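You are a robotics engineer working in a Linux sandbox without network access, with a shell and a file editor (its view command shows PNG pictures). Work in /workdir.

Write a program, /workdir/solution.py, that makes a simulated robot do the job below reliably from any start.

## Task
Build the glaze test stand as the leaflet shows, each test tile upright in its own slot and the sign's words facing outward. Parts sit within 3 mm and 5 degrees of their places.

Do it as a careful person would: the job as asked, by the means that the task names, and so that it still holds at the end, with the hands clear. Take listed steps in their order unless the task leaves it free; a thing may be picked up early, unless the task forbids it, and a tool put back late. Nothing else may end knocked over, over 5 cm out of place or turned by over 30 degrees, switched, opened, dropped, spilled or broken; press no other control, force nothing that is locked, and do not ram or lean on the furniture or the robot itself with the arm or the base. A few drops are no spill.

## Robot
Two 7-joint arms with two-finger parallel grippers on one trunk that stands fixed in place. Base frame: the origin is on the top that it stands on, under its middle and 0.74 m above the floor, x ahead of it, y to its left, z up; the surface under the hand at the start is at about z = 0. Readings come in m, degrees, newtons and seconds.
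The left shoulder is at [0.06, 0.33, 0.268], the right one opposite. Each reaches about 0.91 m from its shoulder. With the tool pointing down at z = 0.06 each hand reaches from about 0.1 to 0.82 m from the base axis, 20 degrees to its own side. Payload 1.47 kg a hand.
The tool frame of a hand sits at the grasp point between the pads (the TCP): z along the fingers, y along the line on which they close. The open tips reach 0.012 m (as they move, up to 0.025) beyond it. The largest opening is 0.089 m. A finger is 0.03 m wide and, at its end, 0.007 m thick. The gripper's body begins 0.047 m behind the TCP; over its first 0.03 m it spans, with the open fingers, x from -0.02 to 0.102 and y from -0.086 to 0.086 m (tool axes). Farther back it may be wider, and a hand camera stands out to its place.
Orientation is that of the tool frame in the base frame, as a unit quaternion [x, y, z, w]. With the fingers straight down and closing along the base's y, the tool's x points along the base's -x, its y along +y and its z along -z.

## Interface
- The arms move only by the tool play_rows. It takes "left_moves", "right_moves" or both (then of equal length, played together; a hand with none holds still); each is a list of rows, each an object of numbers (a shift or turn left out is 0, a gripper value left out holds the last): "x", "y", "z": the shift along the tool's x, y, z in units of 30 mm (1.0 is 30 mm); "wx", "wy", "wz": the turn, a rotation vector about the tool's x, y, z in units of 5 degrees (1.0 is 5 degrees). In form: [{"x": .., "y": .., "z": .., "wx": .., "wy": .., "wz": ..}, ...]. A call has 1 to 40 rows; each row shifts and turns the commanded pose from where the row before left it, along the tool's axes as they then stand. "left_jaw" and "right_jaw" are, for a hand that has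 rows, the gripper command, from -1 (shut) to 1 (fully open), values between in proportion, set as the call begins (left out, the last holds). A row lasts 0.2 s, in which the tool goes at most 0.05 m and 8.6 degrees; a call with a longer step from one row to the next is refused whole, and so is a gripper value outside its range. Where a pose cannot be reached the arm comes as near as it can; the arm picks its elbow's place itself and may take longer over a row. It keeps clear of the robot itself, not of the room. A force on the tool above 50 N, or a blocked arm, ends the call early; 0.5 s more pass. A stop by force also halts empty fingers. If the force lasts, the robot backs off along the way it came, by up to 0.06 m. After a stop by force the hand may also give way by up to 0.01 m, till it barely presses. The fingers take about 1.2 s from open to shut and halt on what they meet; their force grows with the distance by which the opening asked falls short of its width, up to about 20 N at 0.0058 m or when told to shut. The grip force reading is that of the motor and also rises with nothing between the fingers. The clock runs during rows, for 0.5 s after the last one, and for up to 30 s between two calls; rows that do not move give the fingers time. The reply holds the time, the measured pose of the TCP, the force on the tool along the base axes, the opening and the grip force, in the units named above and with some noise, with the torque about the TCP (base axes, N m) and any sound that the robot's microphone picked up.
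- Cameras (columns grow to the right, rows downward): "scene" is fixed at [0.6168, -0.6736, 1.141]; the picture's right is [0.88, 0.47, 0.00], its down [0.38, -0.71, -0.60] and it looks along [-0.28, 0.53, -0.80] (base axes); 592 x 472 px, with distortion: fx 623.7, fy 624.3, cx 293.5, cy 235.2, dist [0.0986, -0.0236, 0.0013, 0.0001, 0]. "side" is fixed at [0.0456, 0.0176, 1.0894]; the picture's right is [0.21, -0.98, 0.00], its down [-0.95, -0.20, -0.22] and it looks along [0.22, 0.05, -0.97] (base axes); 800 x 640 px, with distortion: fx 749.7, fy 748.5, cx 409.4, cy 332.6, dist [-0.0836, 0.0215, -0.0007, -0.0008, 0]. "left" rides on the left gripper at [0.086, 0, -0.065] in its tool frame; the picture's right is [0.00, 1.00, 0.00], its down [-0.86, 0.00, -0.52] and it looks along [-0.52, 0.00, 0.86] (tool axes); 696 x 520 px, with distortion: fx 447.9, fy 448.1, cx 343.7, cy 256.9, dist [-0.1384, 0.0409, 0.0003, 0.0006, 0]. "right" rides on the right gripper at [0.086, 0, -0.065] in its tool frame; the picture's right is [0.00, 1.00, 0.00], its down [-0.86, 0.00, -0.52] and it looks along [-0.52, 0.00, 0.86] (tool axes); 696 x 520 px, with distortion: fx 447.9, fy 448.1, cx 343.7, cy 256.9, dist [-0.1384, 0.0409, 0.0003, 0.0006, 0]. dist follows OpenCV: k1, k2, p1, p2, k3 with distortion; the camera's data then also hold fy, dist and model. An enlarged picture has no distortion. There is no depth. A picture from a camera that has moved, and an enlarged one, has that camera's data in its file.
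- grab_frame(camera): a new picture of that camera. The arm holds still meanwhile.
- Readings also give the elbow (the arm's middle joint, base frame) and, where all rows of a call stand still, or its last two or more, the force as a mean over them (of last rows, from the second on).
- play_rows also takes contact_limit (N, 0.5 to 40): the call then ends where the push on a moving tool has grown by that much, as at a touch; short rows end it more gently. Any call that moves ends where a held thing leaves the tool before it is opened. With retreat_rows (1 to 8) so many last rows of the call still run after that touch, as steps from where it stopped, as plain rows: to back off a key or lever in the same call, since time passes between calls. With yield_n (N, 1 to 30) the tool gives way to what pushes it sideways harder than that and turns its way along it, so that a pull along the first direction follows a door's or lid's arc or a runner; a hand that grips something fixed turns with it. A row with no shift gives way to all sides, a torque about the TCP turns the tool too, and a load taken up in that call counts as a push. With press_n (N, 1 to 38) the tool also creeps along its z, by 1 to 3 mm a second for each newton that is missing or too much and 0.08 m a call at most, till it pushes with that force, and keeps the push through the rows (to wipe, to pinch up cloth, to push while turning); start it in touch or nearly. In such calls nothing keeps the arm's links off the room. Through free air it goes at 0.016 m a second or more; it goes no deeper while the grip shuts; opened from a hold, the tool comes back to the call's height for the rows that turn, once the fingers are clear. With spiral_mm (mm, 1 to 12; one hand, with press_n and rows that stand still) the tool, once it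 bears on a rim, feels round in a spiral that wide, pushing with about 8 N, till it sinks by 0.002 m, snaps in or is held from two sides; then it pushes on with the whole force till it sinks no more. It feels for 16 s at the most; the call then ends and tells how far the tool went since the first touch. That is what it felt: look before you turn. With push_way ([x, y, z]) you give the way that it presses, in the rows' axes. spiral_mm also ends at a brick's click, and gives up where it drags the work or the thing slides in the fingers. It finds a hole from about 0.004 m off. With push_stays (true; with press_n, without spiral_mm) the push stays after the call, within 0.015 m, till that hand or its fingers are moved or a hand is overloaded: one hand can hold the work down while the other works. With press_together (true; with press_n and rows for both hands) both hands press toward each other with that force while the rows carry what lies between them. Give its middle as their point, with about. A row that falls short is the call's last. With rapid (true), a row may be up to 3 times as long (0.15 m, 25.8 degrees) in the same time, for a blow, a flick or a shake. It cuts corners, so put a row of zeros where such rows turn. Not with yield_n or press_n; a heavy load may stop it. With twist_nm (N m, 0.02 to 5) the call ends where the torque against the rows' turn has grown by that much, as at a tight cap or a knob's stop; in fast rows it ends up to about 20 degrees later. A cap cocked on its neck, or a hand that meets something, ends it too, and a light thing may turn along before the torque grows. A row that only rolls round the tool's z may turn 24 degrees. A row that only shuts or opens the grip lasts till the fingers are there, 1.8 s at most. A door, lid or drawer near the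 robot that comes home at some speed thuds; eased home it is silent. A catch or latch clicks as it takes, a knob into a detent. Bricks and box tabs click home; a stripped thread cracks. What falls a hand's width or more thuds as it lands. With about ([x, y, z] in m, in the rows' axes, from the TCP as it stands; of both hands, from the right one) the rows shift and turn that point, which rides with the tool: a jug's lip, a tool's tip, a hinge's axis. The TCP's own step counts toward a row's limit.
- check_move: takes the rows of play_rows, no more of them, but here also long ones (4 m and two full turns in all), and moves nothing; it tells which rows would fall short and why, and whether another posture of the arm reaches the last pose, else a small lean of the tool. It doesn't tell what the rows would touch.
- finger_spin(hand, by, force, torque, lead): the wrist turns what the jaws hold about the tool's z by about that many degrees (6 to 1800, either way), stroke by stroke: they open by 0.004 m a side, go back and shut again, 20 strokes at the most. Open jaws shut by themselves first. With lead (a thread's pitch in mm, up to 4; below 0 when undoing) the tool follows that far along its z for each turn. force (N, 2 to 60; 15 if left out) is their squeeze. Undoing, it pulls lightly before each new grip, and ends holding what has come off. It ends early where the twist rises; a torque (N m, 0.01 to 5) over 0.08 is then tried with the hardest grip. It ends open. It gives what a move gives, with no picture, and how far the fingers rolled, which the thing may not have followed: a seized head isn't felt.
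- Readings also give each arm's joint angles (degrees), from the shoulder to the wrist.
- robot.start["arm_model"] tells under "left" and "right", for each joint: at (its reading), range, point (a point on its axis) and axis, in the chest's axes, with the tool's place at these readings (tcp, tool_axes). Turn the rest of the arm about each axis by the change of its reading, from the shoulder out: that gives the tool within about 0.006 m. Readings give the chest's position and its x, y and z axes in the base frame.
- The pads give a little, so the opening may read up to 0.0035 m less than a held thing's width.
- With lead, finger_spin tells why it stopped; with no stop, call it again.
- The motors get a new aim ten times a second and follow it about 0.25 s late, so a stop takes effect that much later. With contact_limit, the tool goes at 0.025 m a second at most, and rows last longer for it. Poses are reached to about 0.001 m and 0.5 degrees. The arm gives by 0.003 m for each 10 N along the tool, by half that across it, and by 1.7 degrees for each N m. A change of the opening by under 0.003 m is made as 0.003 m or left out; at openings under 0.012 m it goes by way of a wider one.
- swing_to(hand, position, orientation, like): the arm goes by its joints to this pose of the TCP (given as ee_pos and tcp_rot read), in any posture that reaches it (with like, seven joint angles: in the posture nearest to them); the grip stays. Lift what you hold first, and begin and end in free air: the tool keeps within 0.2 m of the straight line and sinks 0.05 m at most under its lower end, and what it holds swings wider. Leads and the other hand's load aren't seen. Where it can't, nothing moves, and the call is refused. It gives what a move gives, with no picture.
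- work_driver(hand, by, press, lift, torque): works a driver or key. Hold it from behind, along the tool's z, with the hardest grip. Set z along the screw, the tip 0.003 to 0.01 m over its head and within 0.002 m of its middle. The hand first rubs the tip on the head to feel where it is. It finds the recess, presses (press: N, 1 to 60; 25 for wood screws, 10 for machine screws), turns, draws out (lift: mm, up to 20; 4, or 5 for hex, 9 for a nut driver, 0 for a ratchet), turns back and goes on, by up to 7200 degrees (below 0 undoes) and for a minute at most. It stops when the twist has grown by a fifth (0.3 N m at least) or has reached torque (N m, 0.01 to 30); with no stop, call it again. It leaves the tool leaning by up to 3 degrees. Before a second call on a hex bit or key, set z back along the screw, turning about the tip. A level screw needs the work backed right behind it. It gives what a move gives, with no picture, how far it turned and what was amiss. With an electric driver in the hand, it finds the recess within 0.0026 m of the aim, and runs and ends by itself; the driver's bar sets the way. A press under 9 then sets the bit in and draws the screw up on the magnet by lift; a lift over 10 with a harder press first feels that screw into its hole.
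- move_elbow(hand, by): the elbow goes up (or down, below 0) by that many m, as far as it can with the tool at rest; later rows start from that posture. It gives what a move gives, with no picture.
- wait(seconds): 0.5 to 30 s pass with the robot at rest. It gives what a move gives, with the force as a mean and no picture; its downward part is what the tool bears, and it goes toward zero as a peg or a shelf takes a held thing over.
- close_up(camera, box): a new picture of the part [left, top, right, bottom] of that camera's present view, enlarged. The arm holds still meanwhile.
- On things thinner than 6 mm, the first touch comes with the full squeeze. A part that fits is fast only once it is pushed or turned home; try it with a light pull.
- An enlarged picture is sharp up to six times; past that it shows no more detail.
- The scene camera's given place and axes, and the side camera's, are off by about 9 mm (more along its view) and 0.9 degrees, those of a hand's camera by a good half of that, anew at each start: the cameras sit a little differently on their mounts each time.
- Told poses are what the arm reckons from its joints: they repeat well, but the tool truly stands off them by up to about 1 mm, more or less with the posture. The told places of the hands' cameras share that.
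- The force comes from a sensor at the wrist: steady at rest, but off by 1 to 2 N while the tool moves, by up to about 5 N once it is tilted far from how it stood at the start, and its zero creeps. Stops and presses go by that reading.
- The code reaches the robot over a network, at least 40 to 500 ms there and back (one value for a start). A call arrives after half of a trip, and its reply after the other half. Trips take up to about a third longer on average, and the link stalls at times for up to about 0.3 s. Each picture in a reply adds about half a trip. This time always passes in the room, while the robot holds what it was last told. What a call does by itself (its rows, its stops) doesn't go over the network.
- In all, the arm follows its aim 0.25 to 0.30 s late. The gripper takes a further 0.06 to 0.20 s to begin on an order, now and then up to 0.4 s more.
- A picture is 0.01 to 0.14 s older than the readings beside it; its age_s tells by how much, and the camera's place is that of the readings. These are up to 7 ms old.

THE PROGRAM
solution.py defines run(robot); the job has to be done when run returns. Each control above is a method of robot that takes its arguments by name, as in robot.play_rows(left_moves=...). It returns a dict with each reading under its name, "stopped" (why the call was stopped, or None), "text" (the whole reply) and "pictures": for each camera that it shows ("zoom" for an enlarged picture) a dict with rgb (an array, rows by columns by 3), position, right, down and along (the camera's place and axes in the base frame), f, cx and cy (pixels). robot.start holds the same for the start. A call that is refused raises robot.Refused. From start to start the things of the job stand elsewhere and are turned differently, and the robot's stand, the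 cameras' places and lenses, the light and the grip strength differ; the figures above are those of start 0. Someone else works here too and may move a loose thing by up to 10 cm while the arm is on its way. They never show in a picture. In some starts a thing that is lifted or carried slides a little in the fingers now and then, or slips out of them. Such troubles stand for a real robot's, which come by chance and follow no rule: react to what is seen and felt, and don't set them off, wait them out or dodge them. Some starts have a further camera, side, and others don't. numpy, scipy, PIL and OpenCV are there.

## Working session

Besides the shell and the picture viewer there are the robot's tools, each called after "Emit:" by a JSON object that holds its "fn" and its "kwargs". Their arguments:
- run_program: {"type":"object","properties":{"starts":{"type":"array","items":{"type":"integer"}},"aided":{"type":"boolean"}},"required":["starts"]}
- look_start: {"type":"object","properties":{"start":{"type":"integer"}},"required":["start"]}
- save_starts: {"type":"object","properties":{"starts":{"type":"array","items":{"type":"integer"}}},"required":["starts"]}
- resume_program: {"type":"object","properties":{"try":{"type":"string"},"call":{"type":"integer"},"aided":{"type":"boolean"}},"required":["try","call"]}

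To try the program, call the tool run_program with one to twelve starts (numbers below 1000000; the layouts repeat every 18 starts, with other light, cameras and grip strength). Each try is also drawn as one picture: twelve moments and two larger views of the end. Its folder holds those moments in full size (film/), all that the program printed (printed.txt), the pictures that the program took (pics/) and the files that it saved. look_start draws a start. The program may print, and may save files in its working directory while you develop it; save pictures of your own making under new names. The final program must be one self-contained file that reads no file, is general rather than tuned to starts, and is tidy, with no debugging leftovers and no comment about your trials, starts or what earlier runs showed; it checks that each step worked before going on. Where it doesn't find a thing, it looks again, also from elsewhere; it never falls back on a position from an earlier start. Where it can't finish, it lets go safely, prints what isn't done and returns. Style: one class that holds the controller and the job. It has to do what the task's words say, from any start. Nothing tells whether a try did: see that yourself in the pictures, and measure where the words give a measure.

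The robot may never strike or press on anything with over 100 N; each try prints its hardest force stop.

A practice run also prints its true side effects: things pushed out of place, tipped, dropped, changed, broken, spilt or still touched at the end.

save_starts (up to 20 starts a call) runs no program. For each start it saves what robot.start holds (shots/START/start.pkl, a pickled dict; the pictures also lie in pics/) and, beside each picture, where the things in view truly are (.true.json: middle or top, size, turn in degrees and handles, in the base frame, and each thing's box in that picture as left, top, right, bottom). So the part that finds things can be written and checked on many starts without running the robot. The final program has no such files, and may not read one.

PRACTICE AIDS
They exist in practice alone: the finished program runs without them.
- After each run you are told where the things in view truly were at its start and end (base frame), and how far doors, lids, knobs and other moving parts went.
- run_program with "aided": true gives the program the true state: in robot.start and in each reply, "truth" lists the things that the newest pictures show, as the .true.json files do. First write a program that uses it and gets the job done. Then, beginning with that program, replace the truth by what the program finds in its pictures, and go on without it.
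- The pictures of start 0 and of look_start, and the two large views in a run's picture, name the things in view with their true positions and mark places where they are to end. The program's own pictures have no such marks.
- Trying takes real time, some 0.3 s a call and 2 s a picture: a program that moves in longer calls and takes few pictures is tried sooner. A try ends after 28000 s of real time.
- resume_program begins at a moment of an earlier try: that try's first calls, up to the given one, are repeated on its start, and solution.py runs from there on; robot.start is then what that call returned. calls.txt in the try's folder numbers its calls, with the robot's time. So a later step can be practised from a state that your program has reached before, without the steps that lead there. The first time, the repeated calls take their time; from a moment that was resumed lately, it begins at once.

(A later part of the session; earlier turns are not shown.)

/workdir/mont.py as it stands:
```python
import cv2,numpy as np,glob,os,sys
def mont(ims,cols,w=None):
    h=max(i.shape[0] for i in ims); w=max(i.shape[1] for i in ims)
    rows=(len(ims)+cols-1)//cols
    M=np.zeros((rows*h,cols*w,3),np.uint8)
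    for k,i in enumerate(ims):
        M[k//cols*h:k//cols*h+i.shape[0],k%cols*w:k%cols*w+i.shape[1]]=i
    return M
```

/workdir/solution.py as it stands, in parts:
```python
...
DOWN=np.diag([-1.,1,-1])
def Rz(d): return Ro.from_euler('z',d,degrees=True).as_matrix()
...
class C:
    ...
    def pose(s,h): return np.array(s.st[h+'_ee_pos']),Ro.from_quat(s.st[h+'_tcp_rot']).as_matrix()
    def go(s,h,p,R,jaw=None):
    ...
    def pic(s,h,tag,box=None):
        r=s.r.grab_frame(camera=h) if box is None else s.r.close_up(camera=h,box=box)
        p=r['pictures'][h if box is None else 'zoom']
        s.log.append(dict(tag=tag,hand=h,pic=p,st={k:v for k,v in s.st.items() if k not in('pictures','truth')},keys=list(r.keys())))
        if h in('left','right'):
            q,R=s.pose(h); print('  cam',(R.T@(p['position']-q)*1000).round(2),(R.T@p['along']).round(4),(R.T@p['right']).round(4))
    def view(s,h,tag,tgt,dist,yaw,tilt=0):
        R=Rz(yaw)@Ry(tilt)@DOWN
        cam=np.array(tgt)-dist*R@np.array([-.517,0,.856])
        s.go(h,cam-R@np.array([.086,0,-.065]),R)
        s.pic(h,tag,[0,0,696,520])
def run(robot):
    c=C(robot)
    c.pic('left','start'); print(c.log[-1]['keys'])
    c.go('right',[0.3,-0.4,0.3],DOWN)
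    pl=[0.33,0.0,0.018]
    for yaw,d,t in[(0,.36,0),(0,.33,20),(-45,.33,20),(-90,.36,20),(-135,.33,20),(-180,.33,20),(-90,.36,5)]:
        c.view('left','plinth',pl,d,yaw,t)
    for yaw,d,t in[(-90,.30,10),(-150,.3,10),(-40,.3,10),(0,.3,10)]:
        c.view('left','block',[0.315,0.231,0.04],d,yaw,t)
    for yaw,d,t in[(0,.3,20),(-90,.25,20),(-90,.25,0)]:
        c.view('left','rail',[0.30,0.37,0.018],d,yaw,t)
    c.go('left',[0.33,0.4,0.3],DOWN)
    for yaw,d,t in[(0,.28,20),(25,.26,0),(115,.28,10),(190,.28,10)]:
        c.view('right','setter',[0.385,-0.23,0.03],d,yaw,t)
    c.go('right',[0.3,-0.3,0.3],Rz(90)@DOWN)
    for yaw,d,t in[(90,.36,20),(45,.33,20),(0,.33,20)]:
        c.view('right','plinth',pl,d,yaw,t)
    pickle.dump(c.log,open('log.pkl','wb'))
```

Emit:
{"fn": "run_program", "kwargs": {"starts": [0]}}

```text
start 0: the program ran to its end; ended at 55 s after 46 calls; force stops 0; side effects: none; picture: runs/003_start0/film.png
truly, at the start (base frame, m): stepped side middle [0.338, 0.257, 0.057], turned -98.0 degrees; stepped side middle [0.33, 0.201, 0.057], turned -98.0 degrees; title sign middle [0.249, 0.241, 0.024], turned -98.0 degrees; slotted rail middle [0.277, 0.343, 0.009], turned -6.0 degrees; red test tile middle [0.385, -0.23, 0.034], turned -65.0 degrees; orange test tile middle [0.408, -0.155, 0.034], turned -65.0 degrees; yellow test tile middle [0.338, -0.252, 0.034], turned -65.0 degrees; slotted rail middle [0.33, 0.4, 0.009], turned 0.0 degrees; green test tile middle [0.363, -0.305, 0.034], turned -65.0 degrees; white test tile middle [0.457, -0.26, 0.034], turned -65.0 degrees; blue test tile middle [0.361, -0.177, 0.034], turned -65.0 degrees; slotted rail middle [0.217, 0.502, 0.009], turned -28.0 degrees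; purple test tile middle [0.433, -0.208, 0.034], turned -65.0 degrees; pink test tile middle [0.41, -0.282, 0.034], turned -65.0 degrees; black test tile middle [0.314, -0.199, 0.034], turned -65.0 degrees; parts block middle [0.319, 0.231, 0.008], turned -98.0 degrees
truly, at the end (base frame, m): stepped side middle [0.338, 0.257, 0.057], turned -98.0 degrees; stepped side middle [0.33, 0.201, 0.057], turned -98.0 degrees; title sign middle [0.249, 0.241, 0.024], turned -98.0 degrees; slotted rail middle [0.277, 0.343, 0.009], turned -6.0 degrees; red test tile middle [0.385, -0.23, 0.034], turned -65.0 degrees; orange test tile middle [0.408, -0.155, 0.034], turned -65.0 degrees; yellow test tile middle [0.338, -0.252, 0.034], turned -65.0 degrees; slotted rail middle [0.33, 0.4, 0.009], turned 0.0 degrees; green test tile middle [0.363, -0.305, 0.034], turned -65.0 degrees; white test tile middle [0.457, -0.26, 0.034], turned -65.0 degrees; blue test tile middle [0.361, -0.177, 0.034], turned -65.0 degrees; slotted rail middle [0.217, 0.502, 0.009], turned -28.0 degrees; purple test tile middle [0.433, -0.208, 0.034], turned -65.0 degrees; pink test tile middle [0.41, -0.282, 0.034], turned -65.0 degrees; black test tile middle [0.314, -0.199, 0.034], turned -65.0 degrees; slate plinth middle [0.32, 0.02, 0.009], turned -90.0 degrees
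-03]
left [0.3007 0.37   0.2219] [-0.7  0.4 -0.8] [0.23 0.04 0.04] None [-82.0, 100.4, 128.0, 133.2, -47.1, 134.0, -111.5] 0.0887 28.6
  cam [ 8.667e+01  8.000e-02 -6.515e+01] [-0.5168 -0.0014  0.8561] [-1.7e-03  1.0e+00  4.0e-04]
left [0.3    0.3597 0.1728] [ 0.  -0.5  4.2] [ 2.33  0.06 -5.76] None [-61.4, 117.7, 134.9, 148.6, -62.4, 156.3, -175.2] 0.0887 31.9
  cam [ 86.74  -0.12 -64.55] [-5.167e-01 -2.000e-04  8.562e-01] [-0.0027  1.     -0.0014]
left [0.3    0.4132 0.167 ] [ -0.1 -54.   10. ] [ 1.14 20.04 -6.11] None [-61.4, 117.7, 134.9, 148.7, -62.4, 156.3, -175.3] 0.0887 32.9
  cam [ 8.684e+01  1.000e-02 -6.453e+01] [-0.5173 -0.002   0.8558] [-2.6e-03  1.0e+00  7.0e-04]
left [0.33 0.4  0.3 ] [-0.3  0.1  0.3] [ 0.    0.23 -0.11] None [-83.9, 95.6, 143.8, 130.2, -52.7, 132.6, -121.4] 0.0887 36.7
right [ 0.3895 -0.23    0.2142] [-0.   0.8  0.9] [-0.02 -0.08  0.11] None [75.0, -13.9, -57.2, 125.2, -4.9, 81.4, -157.9] 0.0887 39.1
  cam [ 86.67  -0.35 -64.53] [-0.5168 -0.0009  0.8561] [-9.e-04  1.e+00  5.e-04]
right [ 0.3411 -0.2505  0.1876] [-0.2 -0.1 -0.5] [ 0.11  0.02 -0.07] None [63.4, -45.8, -42.6, 152.3, -31.5, 68.2, -161.5] 0.0887 41.2
  cam [ 87.03  -0.38 -64.86] [-5.169e-01 -2.000e-04  8.561e-01] [-7.e-04  1.e+00 -3.e-04]
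right [ 0.3966 -0.255   0.2122] [-20.3   1.7  -9.4] [-3.02 -3.13 32.2 ] None [137.0, -115.9, -41.8, 135.5, -75.8, 147.8, -175.6] 0.0887 43.8
  cam [ 86.68   0.68 -65.11] [-0.5152 -0.0009  0.857 ] [-1.5e-03  1.0e+00  1.0e-04]
right [ 0.4121 -0.2252  0.2122] [-36.5 -27.5  -7.9] [-14.15  -0.74 106.43] None [137.1, -115.4, -41.8, 135.4, -75.4, 147.8, -175.2] 0.0887 44.8
  cam [ 86.65   0.48 -64.7 ] [-5.155e-01  7.000e-04  8.569e-01] [-8.0e-04  1.0e+00 -1.4e-03]
right [ 0.3 -0.3  0.3] [ 0.2  0.4 -0.1] [ 0.    0.16 -0.08] None [131.6, -105.1, -26.1, 132.4, -47.3, 144.9, -172.7] 0.0887 46.7
right [ 0.33   -0.0109  0.2807] [-0.9 -0.7 -0.4] [ 0.2   0.03 -0.21] None [175.3, -74.0, -62.2, 97.7, -63.4, 133.5, -165.6] 0.0887 49.6
  cam [ 86.8    0.39 -64.68] [-5.172e-01 -3.000e-04  8.559e-01] [-0.0024  1.     -0.001 ]
right [ 0.3264 -0.0036  0.2513] [-0.3 -0.3  0.4] [-0.07  0.04 -0.02] None [168.7, -74.5, -68.2, 97.6, -53.6, 121.3, -125.2] 0.0887 52.1
  cam [ 87.04  -0.24 -64.69] [-0.5167 -0.0017  0.8562] [-0.0014  1.      0.0013]
right [0.3249 0.     0.2513] [ 0.1  0.5 -0.2] [-0.09  0.15 -0.13] None [156.8, -75.6, -68.2, 106.2, -48.4, 105.5, -85.7] 0.0887 54.7
  cam [ 86.54  -0.39 -64.86] [-0.517  -0.0024  0.856 ] [-0.0023  1.      0.0014]
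```

```bash
cd /workdir; ls runs/003_start0; head -40 runs/003_start0/printed.txt; python3 -c "
from mont import *
import pickle
L=pickle.load(open('runs/003_start0/log.pkl','rb'))
print(L[1]['pic']['f'],L[1]['pic']['cx'],L[1]['pic']['cy'],L[1]['pic']['rgb'].shape)
ims=[l['pic']['rgb'][...,::-1].copy() for l in L]
for k,i in enumerate(ims): cv2.putText(i,str(k),(10,40),0,1.5,(0,255,0),3)
cv2.imwrite('v/a.png',cv2.resize(mont(ims,5),None,fx=.55,fy=.55,interpolation=cv2.INTER_AREA))"
```

```text
calls.txt
film
film.png
log.pkl
pics
printed.txt
solution.py
  cam [ 86.7   0.3 -64.9] [-0.5172 -0.0019  0.856 ] [-0.0018  1.      0.0011]
['stopped', 'text', 'taken', 'pictures']
right [ 0.3 -0.4  0.3] [ 0.3 -0.9 -0.5] [0. 0. 0.] None [44.5, -63.1, -35.1, 140.1, -31.1, 96.9, -157.3] 0.0887 2.8
left [0.2299 0.     0.2612] [-0.4  0.3  0.2] [0.   0.   0.11] None [51.7, -20.6, 9.7, 131.7, 3.7, 68.6, -120.6] 0.0887 5.5
  cam [ 86.4    0.33 -65.  ] [-0.517  -0.0012  0.8559] [-3.0e-04  1.0e+00  1.2e-03]
left [0.3249 0.     0.2513] [ 0.7  0.2 -0.6] [ 0.23 -0.19  0.04] None [45.6, 1.5, -2.1, 110.7, 13.8, 82.6, -140.0] 0.0887 7.3
  cam [ 86.84   0.38 -64.91] [-5.169e-01  4.000e-04  8.560e-01] [-3.e-04  1.e+00 -7.e-04]
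left [0.3264 0.0036 0.2513] [ 0.  -0.6 -0. ] [0.07 0.14 0.28] None [47.2, 6.8, 2.8, 103.1, 1.5, 90.3, -175.6] 0.0887 9.8
  cam [ 86.9    0.14 -65.05] [-0.5159 -0.0015  0.8567] [-1.8e-03  1.0e+00  6.0e-04]
left [0.33   0.0109 0.2807] [0.2 0.6 0.8] [ 0.07  0.19 -0.4 ] None [-13.3, 55.1, 106.2, 99.5, -51.0, 117.6, -175.3] 0.0887 12.6
  cam [ 86.66  -0.18 -64.99] [-0.5181 -0.0014  0.8553] [-2.6e-03  1.0e+00  3.0e-04]
left [0.3336 0.0036 0.2513] [-2.7  4.5 17.4] [ 9.340e+00 -1.000e-02 -2.525e+01] None [9.9, 95.0, 135.1, 101.1, -83.5, 155.2, -175.4] 0.0887 14.1
  cam [ 86.65  -0.38 -64.96] [-5.165e-01  1.000e-04  8.563e-01] [-1.2e-03  1.0e+00 -8.0e-04]
left [0.3351 0.     0.2513] [-4.2  8.1 17.5] [ 2.484e+01  6.000e-02 -6.750e+01] None [9.9, 94.9, 135.1, 101.1, -83.5, 155.2, -175.4] 0.0887 15.1
  cam [ 86.71  -0.48 -64.76] [-0.5178  0.0012  0.8555] [-0.001   1.     -0.0018]
left [0.33   0.0785 0.269 ] [-0.1  0.3 -0.6] [-0.39 -0.06 -0.26] None [-6.8, 104.3, 142.8, 117.9, -73.6, 147.7, -156.7] 0.0887 17.1
  cam [ 86.72  -0.36 -64.87] [-0.5172 -0.0018  0.8559] [-0.0018  1.      0.0011]
left [0.315  0.2657 0.2409] [ 0.5 -0.   0.4] [0.48 0.06 0.12] None [-34.5, 113.1, 147.1, 135.1, -55.2, 154.9, -161.5] 0.0887 19.4
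  cam [ 86.55  -0.13 -64.78] [-5.182e-01 -3.000e-04  8.553e-01] [-1.3e-03  1.0e+00 -6.0e-04]
left [0.3451 0.2484 0.2409] [-23.8  13.6   0.3] [  8.42   0.17 -45.96] None [-32.2, 113.9, 148.6, 135.9, -57.8, 156.6, -174.9] 0.0887 20.8
  cam [ 86.53  -0.6  -64.81] [-5.185e-01  6.000e-04  8.551e-01] [-7.0e-04  1.0e+00 -1.2e-03]
left [0.2884 0.2533 0.2409] [ 0.2  0.1 -0.1] [0.23 0.05 0.06] None [-56.5, 98.7, 135.0, 138.2, -48.9, 131.5, -125.5] 0.0887 24.0
  cam [ 86.94  -0.17 -64.83] [-5.187e-01  4.000e-04  8.550e-01] [-0.001   1.     -0.0012]
left [0.2803 0.231  0.2409] [ 0.  -0.4 -0.1] [-0.13 -0.24  0.22] None [-65.4, 92.4, 131.9, 140.6, -45.7, 118.0, -92.5] 0.0887 26.4
  cam [ 86.79   0.22 -65.13] [-0.5171 -0.0021  0.8559] [-4.0e-04  1.0e+00  2.2e-03]
left [0.3007 0.37   0.2219] [-0.7  0.4 -0.8] [0.23 0.04 0.04] None [-82.0, 100.4, 128.0, 133.2, -47.1, 134.0, -111.5] 0.0887 28.6
  cam [ 8.667e+01  8.000e-02 -6.515e+01] [-0.5168 -0.0014  0.8561] [-1.7e-03  1.0e+00  4.0e-04]
left [0.3    0.3597 0.1728] [ 0.  -0.5  4.2] [ 2.33  0.06 -5.76] None [-61.4, 117.7, 134.9, 148.6, -62.4, 156.3, -175.2] 0.0887 31.9
  cam [ 86.74  -0.12 -64.55] [-5.167e-01 -2.000e-04  8.562e-01] [-0.0027  1.     -0.0014]
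left [0.3    0.4132 0.167 ] [ -0.1 -54.   10. ] [ 1.14 20.04 -6.11] None [-61.4, 117.7, 134.9, 148.7, -62.4, 156.3, -175.3] 0.0887 32.9
  cam [ 8.684e+01  1.000e-02 -6.453e+01] [-0.5173 -0.002   0.8558] [-2.6e-03  1.0e+00  7.0e-04]
left [0.33 0.4  0.3 ] [-0.3  0.1  0.3] [ 0.    0.23 -0.11] None [-83.9, 95.6, 143.8, 130.2, -52.7, 132.6, -121.4] 0.0887 36.7
right [ 0.3895 -0.23    0.2142] [-0.   0.8  0.9] [-0.02 -0.08  0.11] None [75.0, -13.9, -57.2, 125.2, -4.9, 81.4, -157.9] 0.0887 39.1
  cam [ 86.67  -0.35 -64.53] [-0.5168 -0.0009  0.8561] [-9.e-04  1.e+00  5.e-04]
right [ 0.3411 -0.2505  0.1876] [-0.2 -0.1 -0.5] [ 0.11  0.02 -0.07] None [63.4, -45.8, -42.6, 152.3, -31.5, 68.2, -161.5] 0.0887 41.2
  cam [ 87.03  -0.38 -64.86] [-5.169e-01 -2.000e-04  8.561e-01] [-7.e-04  1.e+00 -3.e-04]
right [ 0.3966 -0.255   0.2122] [-20.3   1.7  -9.4] [-3.02 -3.13 32.2 ] None [137.0, -115.9, -41.8, 135.5, -75.8, 147.8, -175.6] 0.0887 43.8
  cam [ 86.68   0.68 -65.11] [-0.5152 -0.0009  0.857 ] [-1.5e-03  1.0e+00  1.0e-04]
right [ 0.4121 -0.2252  0.2122] [-36.5 -27.5  -7.9] [-14.15  -0.74 106.43] None [137.1, -115.4, -41.8, 135.4, -75.4, 147.8, -175.2] 0.0887 44.8
  cam [ 86.65   0.48 -64.7 ] [-5.155e-01  7.000e-04  8.569e-01] [-8.0e-04  1.0e+00 -1.4e-03]
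398.2 344.1 255.6 (517, 696, 3)
```

View /workdir/v/a.png

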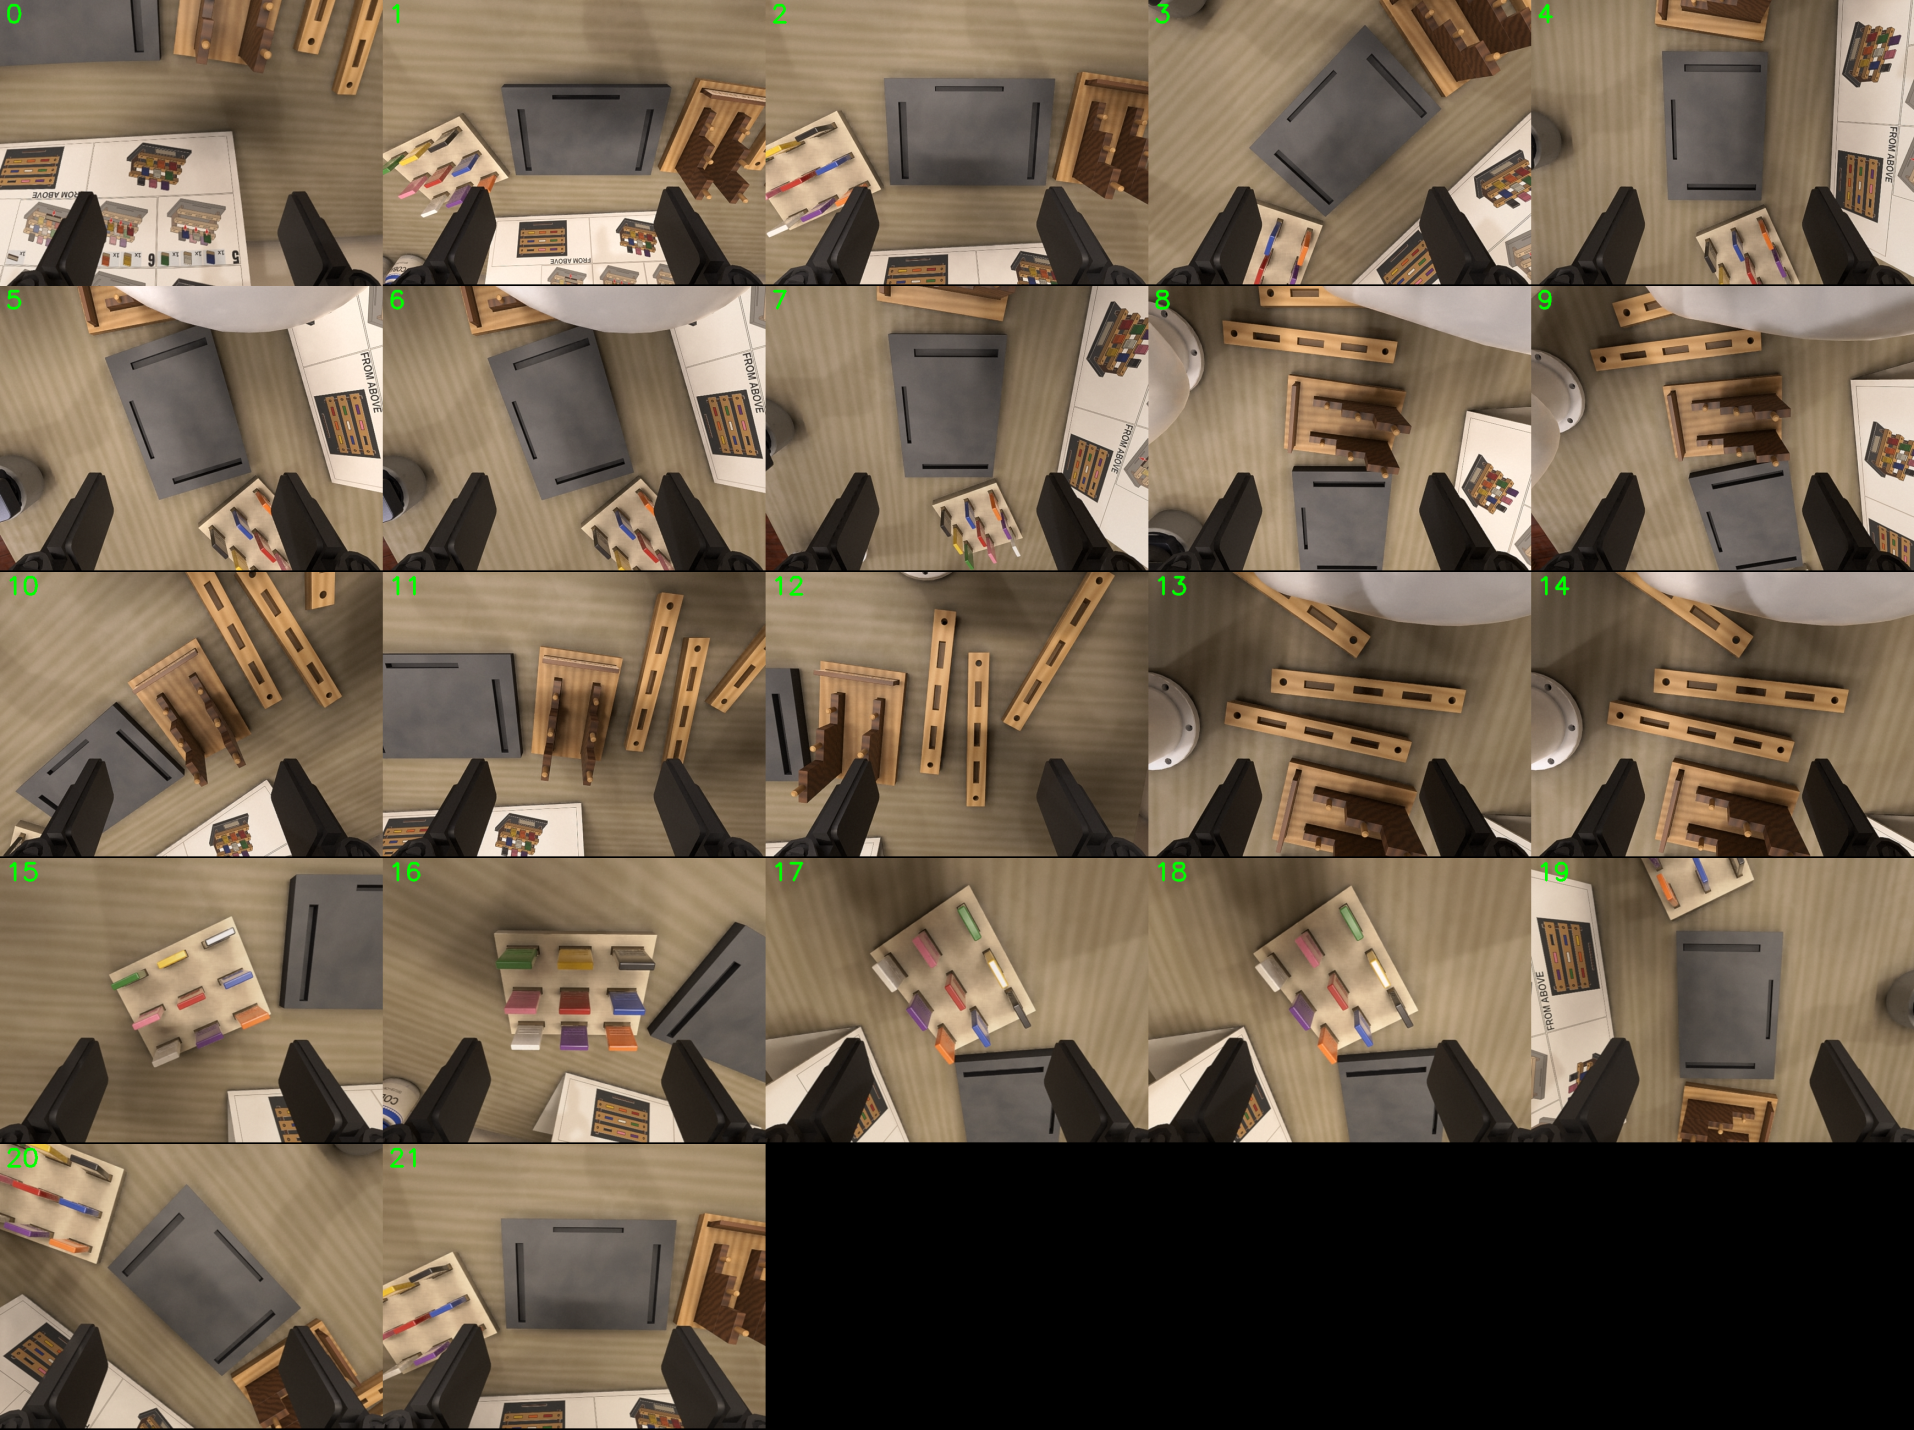

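```bash
cd /workdir; cat > meas.py <<'E'
import numpy as np, cv2, pickle
from scipy.spatial.transform import Rotation as Ro
from scipy.optimize import least_squares
from scipy.ndimage import map_coordinates
def T(p=(0,0,0),R=None):
    M=np.eye(4); M[:3,3]=p
    if R is not None: M[:3,:3]=R
    return M
def Tv(v): return T(v[:3],Ro.from_rotvec(v[3:6]).as_matrix())
def Tz(x,y,z,a): return T((x,y,z),Ro.from_euler('z',a).as_matrix())
def camT(p):
    R=np.stack([p['right'],p['down'],p['along']],1); U,_,V=np.linalg.svd(R)
    return T(p['position'],U@V)
def proj(p,C,P):
    q=(P-C[:3,3])@C[:3,:3]; x=q[:,0]/q[:,2]; y=q[:,1]/q[:,2]
    if 'dist' in p:
        k1,k2,p1,p2,_=p['dist']; r=x*x+y*y; g=1+k1*r+k2*r*r
        x,y=x*g+2*p1*x*y+p2*(r+2*x*x),y*g+p1*(r+2*y*y)+2*p2*x*y
    return np.stack([p['cx']+p['f']*x,p['cy']+p.get('fy',p['f'])*y],1)
def rect(cx,cy,w,h,z):
    c=[(cx-w/2,cy-h/2,z),(cx+w/2,cy-h/2,z),(cx+w/2,cy+h/2,z),(cx-w/2,cy+h/2,z)]
    return [(c[i],c[(i+1)%4]) for i in range(4)]
def circ(cx,cy,r,z,n=12):
    a=np.arange(n+1)*2*np.pi/n; r=r/np.cos(np.pi/n)
    c=[(cx+r*np.cos(t),cy+r*np.sin(t),z) for t in a]
    return [(c[i],c[i+1]) for i in range(n)]
def samp(E,ns):
    P=[];D=[]
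    for (a,b),n in zip(E,ns):
        a=np.array(a);b=np.array(b); t=(np.arange(n)+1)/(n+1)
        P.append(a+t[:,None]*(b-a)); D.append(np.tile((b-a)/np.linalg.norm(b-a),(n,1)))
    return np.vstack(P),np.vstack(D)
def search(img,uv,n,rad,sig=None):
    s=np.arange(-rad-1,rad+1.01,.5); t=np.stack([-n[:,1],n[:,0]],1)
    prof=0
    for o in(-2,-1,0,1,2):
        q=uv[:,None]+s[None,:,None]*n[:,None]+o*t[:,None]
        prof=prof+cv2.remap(img,q[...,0].astype('f4'),q[...,1].astype('f4'),cv2.INTER_CUBIC,borderMode=cv2.BORDER_REPLICATE)/5
    g=np.linalg.norm(prof[:,2:]-prof[:,:-2],axis=2); s=s[1:-1]
    w=g*np.exp(-.5*(s/(sig or rad))**2)*((g>=np.roll(g,1,1))&(g>=np.roll(g,-1,1))); w[:,0]=w[:,-1]=0
    k=w.argmax(1).clip(1,len(s)-2); i=np.arange(len(k))
    a,b,c=g[i,k-1],g[i,k],g[i,k+1]
    return s[k]+.5*np.clip(.5*(a-c)/(a-2*b+c-1e-9),-1,1),b
def draw(p,C,E,scale=1,col=(0,255,0),im=None):
    if im is None: im=cv2.resize(p['rgb'][...,::-1],None,fx=scale,fy=scale,interpolation=cv2.INTER_CUBIC)
    for a,b in E:
        q=(proj(p,C,np.linspace(a,b,8))+.5)*scale-.5
        cv2.polylines(im,[(q*16).astype(np.int32)],False,col,1,cv2.LINE_AA,4)
    return im
def xf(M,E): return [(M[:3,:3]@a+M[:3,3],M[:3,:3]@b+M[:3,3]) for a,b in E]
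def fit(views,model,x0,free,rads=(12,8,5,3,2,2),step=0.004,camf=None,verbose=True):
    """model(x,view)->(edges world, camera)"""
    x=dict(x0)
    ims=[cv2.GaussianBlur(v['pic']['rgb'].astype('f4'),(0,0),.7) for v in views]
    for rad in rads:
        obs=[]
        for v,im in zip(views,ims):
            E,C=model(x,v); ns=[max(1,int(np.linalg.norm(np.subtract(a,b))/step)) for a,b in E]
            P,D=samp(E,ns); uv=proj(v['pic'],C,P); t=proj(v['pic'],C,P+1e-4*D)-uv; t/=np.linalg.norm(t,axis=1)[:,None]
            n=np.stack([t[:,1],-t[:,0]],1); o,g=search(im,uv,n,rad)
            ok=(g>2)&(uv[:,0]>3)&(uv[:,1]>3)&(uv[:,0]<im.shape[1]-3)&(uv[:,1]<im.shape[0]-3)
            obs.append((ns,uv+o[:,None]*n,n,ok))
        def res(z,split=False):
            y=dict(x); y.update(zip(free,z)); r=[]
            for v,(ns,q,n,ok) in zip(views,obs):
                E,C=model(y,v); P,_=samp(E,ns); r.append(((proj(v['pic'],C,P)-q)*n).sum(1)[ok])
            return r if split else np.concatenate(r)
        s=least_squares(res,[x[k] for k in free],loss='cauchy',f_scale=rad/6,x_scale=1e-3,max_nfev=12)
        x.update(zip(free,s.x))
    if verbose: print('med res',[round(float(np.median(abs(r))),2) for r in res(s.x,True)])
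    return x
E
cat > m1.py <<'E'
from meas import *
from mont import mont
import sys
L=pickle.load(open('runs/003_start0/log.pkl','rb'))
def plinth(x):
    return rect(0,0,x['W'],x['H'],.018)+rect(x['gx'],x['gy'],x['gl'],x['gw'],.018)+rect(x['gx'],-x['gy'],x['gl'],x['gw'],.018)+rect(x['sx'],0,x['sw'],x['sl'],.018)
MOUNT=T((.0866,0,-.065),np.array([[0,1,0],[-.856,0,-.517],[-.517,0,.856]]).T)
for mode in('cam','tcp'):
  for h in('left','right'):
    V=[l for l in L if l['tag']=='plinth' and l['hand']==h]
    def model(x,v):
        C=camT(v['pic']) if mode=='cam' else T(v['st'][h+'_ee_pos'],Ro.from_quat(v['st'][h+'_tcp_rot']).as_matrix())@MOUNT
        return xf(Tz(x['x'],x['y'],x['z'],x['a']),plinth(x)),C@Tv([x[f'c{i}'] for i in range(6)])
    x=dict(x=.32,y=.02,z=0,a=0,W=.166,H=.25,gx=.012,gy=.1,gl=.123,gw=.012,sx=-.068,sw=.008,sl=.102,**{f'c{i}':0 for i in range(6)})
    cs=[f'c{i}' for i in range(6)]
    x=fit(V,model,x,cs[:3]+['gx','sx'],rads=(14,10,8))
    x=fit(V,model,x,cs+['x','y','a','gx','gy','gl','gw','sx','sw','sl','W','H'],rads=(6,4,3,2,2))
    print(mode,h,{k:round(float(v)*1000,2) for k,v in x.items()})
    if mode=='cam' and h=='left': cv2.imwrite('v/a.png',mont([draw(v['pic'],model(x,v)[1],model(x,v)[0],2)[150:750,300:1100] for v in V[:4]],2))
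E
time python3 m1.py
```

```text
med res [0.31, 0.36, 0.47, 0.6, 0.45, 0.4, 0.45]
med res [0.16, 0.14, 0.19, 0.35, 0.32, 0.16, 0.3]
cam left {'x': 319.36, 'y': 19.05, 'z': 0.0, 'a': 32.72, 'W': 162.63, 'H': 244.71, 'gx': 11.67, 'gy': 97.76, 'gl': 118.57, 'gw': 11.15, 'sx': -66.59, 'sw': 7.05, 'sl': 98.95, 'c0': -4.86, 'c1': -0.94, 'c2': -0.66, 'c3': -0.62, 'c4': 12.4, 'c5': -33.85}
med res [0.63, 0.61, 0.58]
med res [0.11, 0.12, 0.11]
cam right {'x': 319.31, 'y': 19.35, 'z': 0.0, 'a': 8.77, 'W': 166.53, 'H': 250.73, 'gx': 12.01, 'gy': 100.03, 'gl': 121.28, 'gw': 11.43, 'sx': -68.09, 'sw': 7.2, 'sl': 101.26, 'c0': -3.27, 'c1': 4.1, 'c2': 0.75, 'c3': 3.31, 'c4': 1.21, 'c5': -18.5}
med res [0.34, 0.54, 0.8, 0.38, 0.44, 0.36, 0.44]
med res [0.21, 0.26, 0.57, 0.17, 0.11, 0.36, 0.24]
tcp left {'x': 319.21, 'y': 19.41, 'z': 0.0, 'a': 41.3, 'W': 169.64, 'H': 255.02, 'gx': 12.24, 'gy': 101.95, 'gl': 123.65, 'gw': 11.64, 'sx': -69.44, 'sw': 7.3, 'sl': 103.28, 'c0': -4.03, 'c1': -0.83, 'c2': -15.56, 'c3': -0.98, 'c4': 9.38, 'c5': -41.65}
med res [0.6, 0.58, 0.5]
med res [0.12, 0.07, 0.09]
tcp right {'x': 317.3, 'y': 18.7, 'z': 0.0, 'a': 126.41, 'W': 167.37, 'H': 251.96, 'gx': 12.04, 'gy': 100.53, 'gl': 121.96, 'gw': 11.49, 'sx': -68.45, 'sw': 7.24, 'sl': 101.75, 'c0': -9.63, 'c1': 4.31, 'c2': -0.64, 'c3': 1.27, 'c4': 19.62, 'c5': -132.9}
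real	0m10.060s
user	0m15.525s
sys	0m0.268s
```

View /workdir/v/a.png

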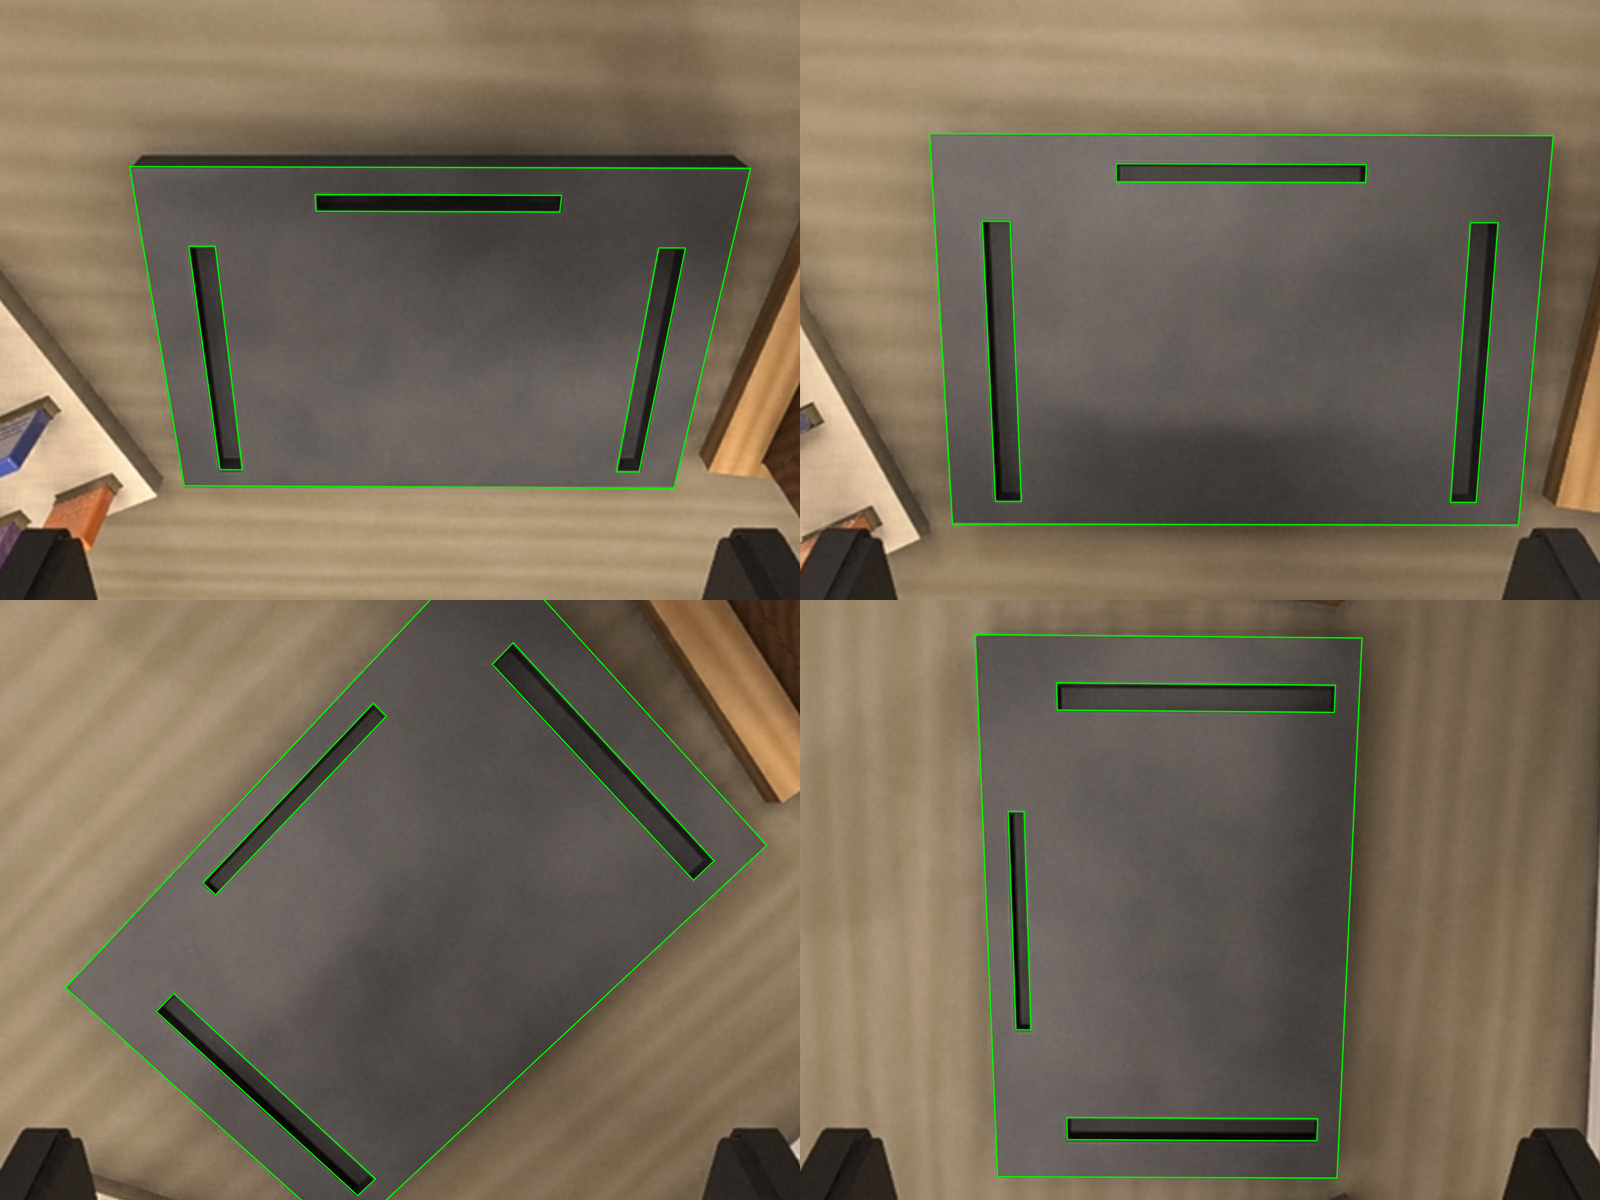

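```bash
cd /workdir; python3 - <<'E'
s=open('solution.py').read()
s=s[:s.index('def run(robot)')]
s=s.replace("print('  cam'","if 0: print('  cam'").replace("q,R=s.pose(h); if 0:","q,R=s.pose(h)\n            if 0:")
s+='''
    def zoom(s,h,tag,P,half):
        p=[l for l in s.log if l['hand']==h][-1]['pic']
        d=np.array(P)-p['position']; x,y=d@p['right']/(d@p['along']),d@p['down']/(d@p['along'])
        g=1-.1384*(x*x+y*y)+.0409*(x*x+y*y)**2
        u,v=343.7+447.9*x*g,256.9+448*y*g; r=447.9*half/(d@p['along'])
        s.pic(h,tag,[int(max(0,u-r)),int(max(0,v-r*.75)),int(min(696,u+r)),int(min(520,v+r*.75))])
'''
open('explore_base.py','w').write(s)
s+='''
def run(robot):
    c=C(robot)
    c.go('right',[0.3,-0.4,0.3],DOWN)
    c.pic('left','finger',[20,320,280,520]); c.pic('left','finger',[436,320,696,520])
    pl=[0.32,0.02,0.018]
    for yaw,d,t in[(0,.28,-10),(0,.30,35),(45,.3,0),(90,.3,-10),(90,.33,35),(135,.28,15),(180,.33,35),(180,.30,0),(230,.3,20)]:
        c.view('left','plinth',pl,d,yaw,t)
        if t==35 and yaw==0:
            c.zoom('left','groove',[0.332,0.12,0.018],.09);c.zoom('left','groove',[0.252,0.02,0.018],.08)
    for yaw,d,t in[(230,.27,10),(180,.27,10),(120,.25,-5),(82,.25,-15),(40,.25,0),(10,.25,-10)]:
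        c.view('left','block',[0.32,0.231,0.05],d,yaw,t)
        c.zoom('left','side',[0.33,0.215,0.06],.085)
        if yaw in(180,10): c.zoom('left','sign',[0.249,0.241,0.03],.065)
    for yaw,d,t in[(90,.22,20),(90,.2,0),(180,.22,10)]:
        c.view('left','rail',[0.33,0.4,0.018],d,yaw,t)
        c.zoom('left','railz',[0.40,0.4,0.018],.05)
    c.go('left',[0.33,0.4,0.3],Rz(90)@DOWN)
    c.pic('right','finger',[20,320,280,520]); c.pic('right','finger',[436,320,696,520])
    for yaw,d,t in[(0,.25,-10),(-65,.24,20),(-155,.24,-10)]:
        c.view('right','setter',[0.385,-0.23,0.03],d,yaw,t)
        c.zoom('right','tile',[0.385,-0.23,0.035],.07)
    for yaw,d,t in[(-180,.33,35),(-180,.30,0),(-135,.28,15),(-90,.3,-10),(-90,.33,35),(-45,.3,0),(0,.28,-10),(0,.30,35)]:
        c.view('right','plinth',pl,d,yaw,t)
    c.go('right',[0.3,-0.12,0.25],Rz(-90)@DOWN,jaw=-0.85)
    c.go('right',[0.3,-0.12,0.25],Rz(-90)@DOWN);c.go('right',[0.3,-0.12,0.25],Rz(-90)@DOWN)
    c.pic('right','shut',[0,0,696,520])
    c.go('left',[0.3,0.3,0.35],Rz(270-80)@DOWN)
    c.view('left','grip',[0.3,-0.12,0.28],.36,270,-45)
    c.zoom('left','grip',[0.3,-0.12,0.29],.12)
    c.go('right',[0.3,-0.12,0.25],Rz(-180)@DOWN)
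    c.zoom('left','grip',[0.33,-0.12,0.29],.14)
    pickle.dump(c.log,open('log.pkl','wb'))
'''
open('solution.py','w').write(s)
E
```

```text
(no output)
```

Emit:
{"fn": "run_program", "kwargs": {"starts": [0]}}

```text
start 0: the program ran to its end; ended at 108 s after 90 calls; force stops 0; side effects: none; picture: runs/004_start0/film.png
truly, at the start (base frame, m): stepped side middle [0.338, 0.257, 0.057], turned -98.0 degrees; stepped side middle [0.33, 0.201, 0.057], turned -98.0 degrees; title sign middle [0.249, 0.241, 0.024], turned -98.0 degrees; slotted rail middle [0.277, 0.343, 0.009], turned -6.0 degrees; red test tile middle [0.385, -0.23, 0.034], turned -65.0 degrees; orange test tile middle [0.408, -0.155, 0.034], turned -65.0 degrees; yellow test tile middle [0.338, -0.252, 0.034], turned -65.0 degrees; slotted rail middle [0.33, 0.4, 0.009], turned 0.0 degrees; green test tile middle [0.363, -0.305, 0.034], turned -65.0 degrees; white test tile middle [0.457, -0.26, 0.034], turned -65.0 degrees; blue test tile middle [0.361, -0.177, 0.034], turned -65.0 degrees; slotted rail middle [0.217, 0.502, 0.009], turned -28.0 degrees; purple test tile middle [0.433, -0.208, 0.034], turned -65.0 degrees; pink test tile middle [0.41, -0.282, 0.034], turned -65.0 degrees; black test tile middle [0.314, -0.199, 0.034], turned -65.0 degrees; parts block middle [0.319, 0.231, 0.008], turned -98.0 degrees
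truly, at the end (base frame, m): stepped side middle [0.338, 0.257, 0.057], turned -98.0 degrees; stepped side middle [0.33, 0.201, 0.057], turned -98.0 degrees; title sign middle [0.249, 0.241, 0.024], turned -98.0 degrees; slotted rail middle [0.277, 0.343, 0.009], turned -6.0 degrees; red test tile middle [0.385, -0.23, 0.034], turned -65.0 degrees; orange test tile middle [0.408, -0.155, 0.034], turned -65.0 degrees; yellow test tile middle [0.338, -0.252, 0.034], turned -65.0 degrees; slotted rail middle [0.33, 0.4, 0.009], turned 0.0 degrees; green test tile middle [0.363, -0.305, 0.034], turned -65.0 degrees; white test tile middle [0.457, -0.26, 0.034], turned -65.0 degrees; blue test tile middle [0.361, -0.177, 0.034], turned -65.0 degrees; slotted rail middle [0.217, 0.502, 0.009], turned -28.0 degrees; purple test tile middle [0.433, -0.208, 0.034], turned -65.0 degrees; pink test tile middle [0.41, -0.282, 0.034], turned -65.0 degrees; black test tile middle [0.314, -0.199, 0.034], turned -65.0 degrees; slate plinth middle [0.32, 0.02, 0.009], turned -90.0 degrees
 0.   0.4 -0.1] [-0.16  0.   -0.  ] None [22.7, -36.6, -36.2, 162.3, -26.6, 52.0, -80.5] 0.0887 49.6
left [0.3359 0.4    0.1443] [-0.3 -0.7  0.9] [0.22 0.21 0.13] None [-0.2, -42.1, -18.0, 168.3, -14.1, 43.2, -5.4] 0.0887 53.6
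left [0.33 0.4  0.3 ] [ 0.3  1.  -0.2] [-0.24  0.57 -0.  ] None [27.0, -47.0, -28.9, 138.0, -20.2, 85.6, -81.9] 0.0887 57.6
right [ 0.3165 -0.23    0.1692] [-0.2  0.1 -0.3] [-0.1   0.02  0.12] None [53.8, -51.2, -30.0, 164.9, -33.9, 57.8, -130.3] 0.0887 60.3
right [ 0.3902 -0.2411  0.175 ] [0.7 0.5 0.5] [ 0.16 -0.03 -0.01] None [57.2, -24.8, -50.3, 142.9, 0.5, 59.0, -104.9] 0.0887 63.8
right [ 0.4411 -0.2038  0.1617] [0.  0.3 0. ] [-0.24 -0.04 -0.01] None [45.7, -0.7, -26.7, 127.6, -1.8, 63.1, -5.0] 0.0887 68.0
right [0.2646 0.02   0.2447] [-0.6 -0.6  0.7] [0.22 0.17 0.07] None [50.3, -22.4, 22.7, 141.9, -32.2, 51.8, 91.0] 0.0887 71.1
right [0.3891 0.02   0.2098] [ 0.1 -0.4  0.2] [ 0.34  0.   -0.11] None [44.7, 2.9, 2.0, 116.6, 0.1, 60.3, 46.5] 0.0887 73.5
right [0.3282 0.0282 0.2019] [-0.1  1.  -0.9] [-0.35 -0.34 -0.  ] None [49.1, -11.5, 5.0, 138.6, -2.7, 38.5, 11.1] 0.0887 76.0
right [0.32   0.1214 0.1949] [ 0.8 -0.5  0.6] [0.09 0.02 0.07] None [53.9, 18.4, 9.3, 97.5, -7.7, 73.4, -24.2] 0.0887 78.9
right [ 0.32   -0.0354  0.2447] [-0.5 -0.4 -0.2] [-0.23 -0.1   0.18] None [50.3, -31.1, -11.6, 152.0, 32.7, 40.0, -72.7] 0.0887 81.5
right [0.2711 0.0689 0.2098] [0.2 0.6 0.1] [-0.06  0.15 -0.33] None [56.8, -2.3, 5.3, 122.7, 0.3, 59.6, -73.5] 0.0887 84.5
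right [0.2318 0.02   0.1798] [-0.2 -0.6  0.4] [-0.11  0.02  0.01] None [60.5, -14.7, 7.4, 141.8, -9.7, 49.3, -106.2] 0.0887 87.0
right [0.3734 0.02   0.2147] [ 0.1  0.6 -0.5] [0.07 0.02 0.14] None [47.3, 23.5, -12.3, 90.1, 24.1, 96.9, -148.7] 0.0887 89.6
right [ 0.3  -0.12  0.25] [-0.1 -0.2 -0.2] [-0.24  0.08 -0.16] None [43.0, -31.1, -1.5, 141.9, -0.9, 68.9, -48.2] 0.0061 93.6
right [ 0.3  -0.12  0.25] [ 0.1  0.  -0.1] [ 0.24 -0.08  0.16] None [42.9, -30.6, -1.5, 141.5, -0.7, 69.3, -47.9] 0.0061 94.8
right [ 0.3  -0.12  0.25] [ 0.1 -0.1 -0.2] [ 0.24 -0.08  0.16] None [42.9, -30.6, -1.5, 141.5, -0.7, 69.3, -47.9] 0.0061 96.0
left [0.3  0.3  0.35] [ 0.  -0.1 -0.9] [0.46 0.04 0.13] None [1.7, -46.1, 3.5, 134.4, 2.1, 91.6, 14.1] 0.0887 100.2
left [0.3    0.1227 0.3811] [ 0.4 -0.   0.9] [-0.19 -0.33  0.17] None [-10.3, -49.0, 11.4, 141.1, 53.8, 90.0, 85.7] 0.0887 103.8
right [ 0.3  -0.12  0.25] [-0.1 -0.1  0.6] [0.23 0.23 0.  ] None [23.5, -32.2, 14.9, 141.7, 8.4, 69.6, 33.3] 0.0061 107.8
```

```bash
cd /workdir; python3 -c "
from mont import *
import pickle
L=pickle.load(open('runs/004_start0/log.pkl','rb'))
print([(k,l['tag']) for k,l in enumerate(L)])
def M(tags,f,cols,fx=1):
    ims=[]
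    for k,l in enumerate(L):
        if l['tag'] in tags:
            i=l['pic']['rgb'][...,::-1].copy(); cv2.putText(i,str(k),(10,40),0,1.,(0,255,0),2); ims.append(i)
    cv2.imwrite(f,cv2.resize(mont(ims,cols),None,fx=fx,fy=fx,interpolation=cv2.INTER_AREA))
M(['side','sign','groove','railz'],'v/a.png',4,.7)
M(['finger','tile','shut','grip'],'v/b.png',4,.7)"
```

```text
[(0, 'finger'), (1, 'finger'), (2, 'plinth'), (3, 'plinth'), (4, 'groove'), (5, 'groove'), (6, 'plinth'), (7, 'plinth'), (8, 'plinth'), (9, 'plinth'), (10, 'plinth'), (11, 'plinth'), (12, 'plinth'), (13, 'block'), (14, 'side'), (15, 'block'), (16, 'side'), (17, 'sign'), (18, 'block'), (19, 'side'), (20, 'block'), (21, 'side'), (22, 'block'), (23, 'side'), (24, 'block'), (25, 'side'), (26, 'sign'), (27, 'rail'), (28, 'railz'), (29, 'rail'), (30, 'railz'), (31, 'rail'), (32, 'railz'), (33, 'finger'), (34, 'finger'), (35, 'setter'), (36, 'tile'), (37, 'setter'), (38, 'tile'), (39, 'setter'), (40, 'tile'), (41, 'plinth'), (42, 'plinth'), (43, 'plinth'), (44, 'plinth'), (45, 'plinth'), (46, 'plinth'), (47, 'plinth'), (48, 'plinth'), (49, 'shut'), (50, 'grip'), (51, 'grip'), (52, 'grip')]
```

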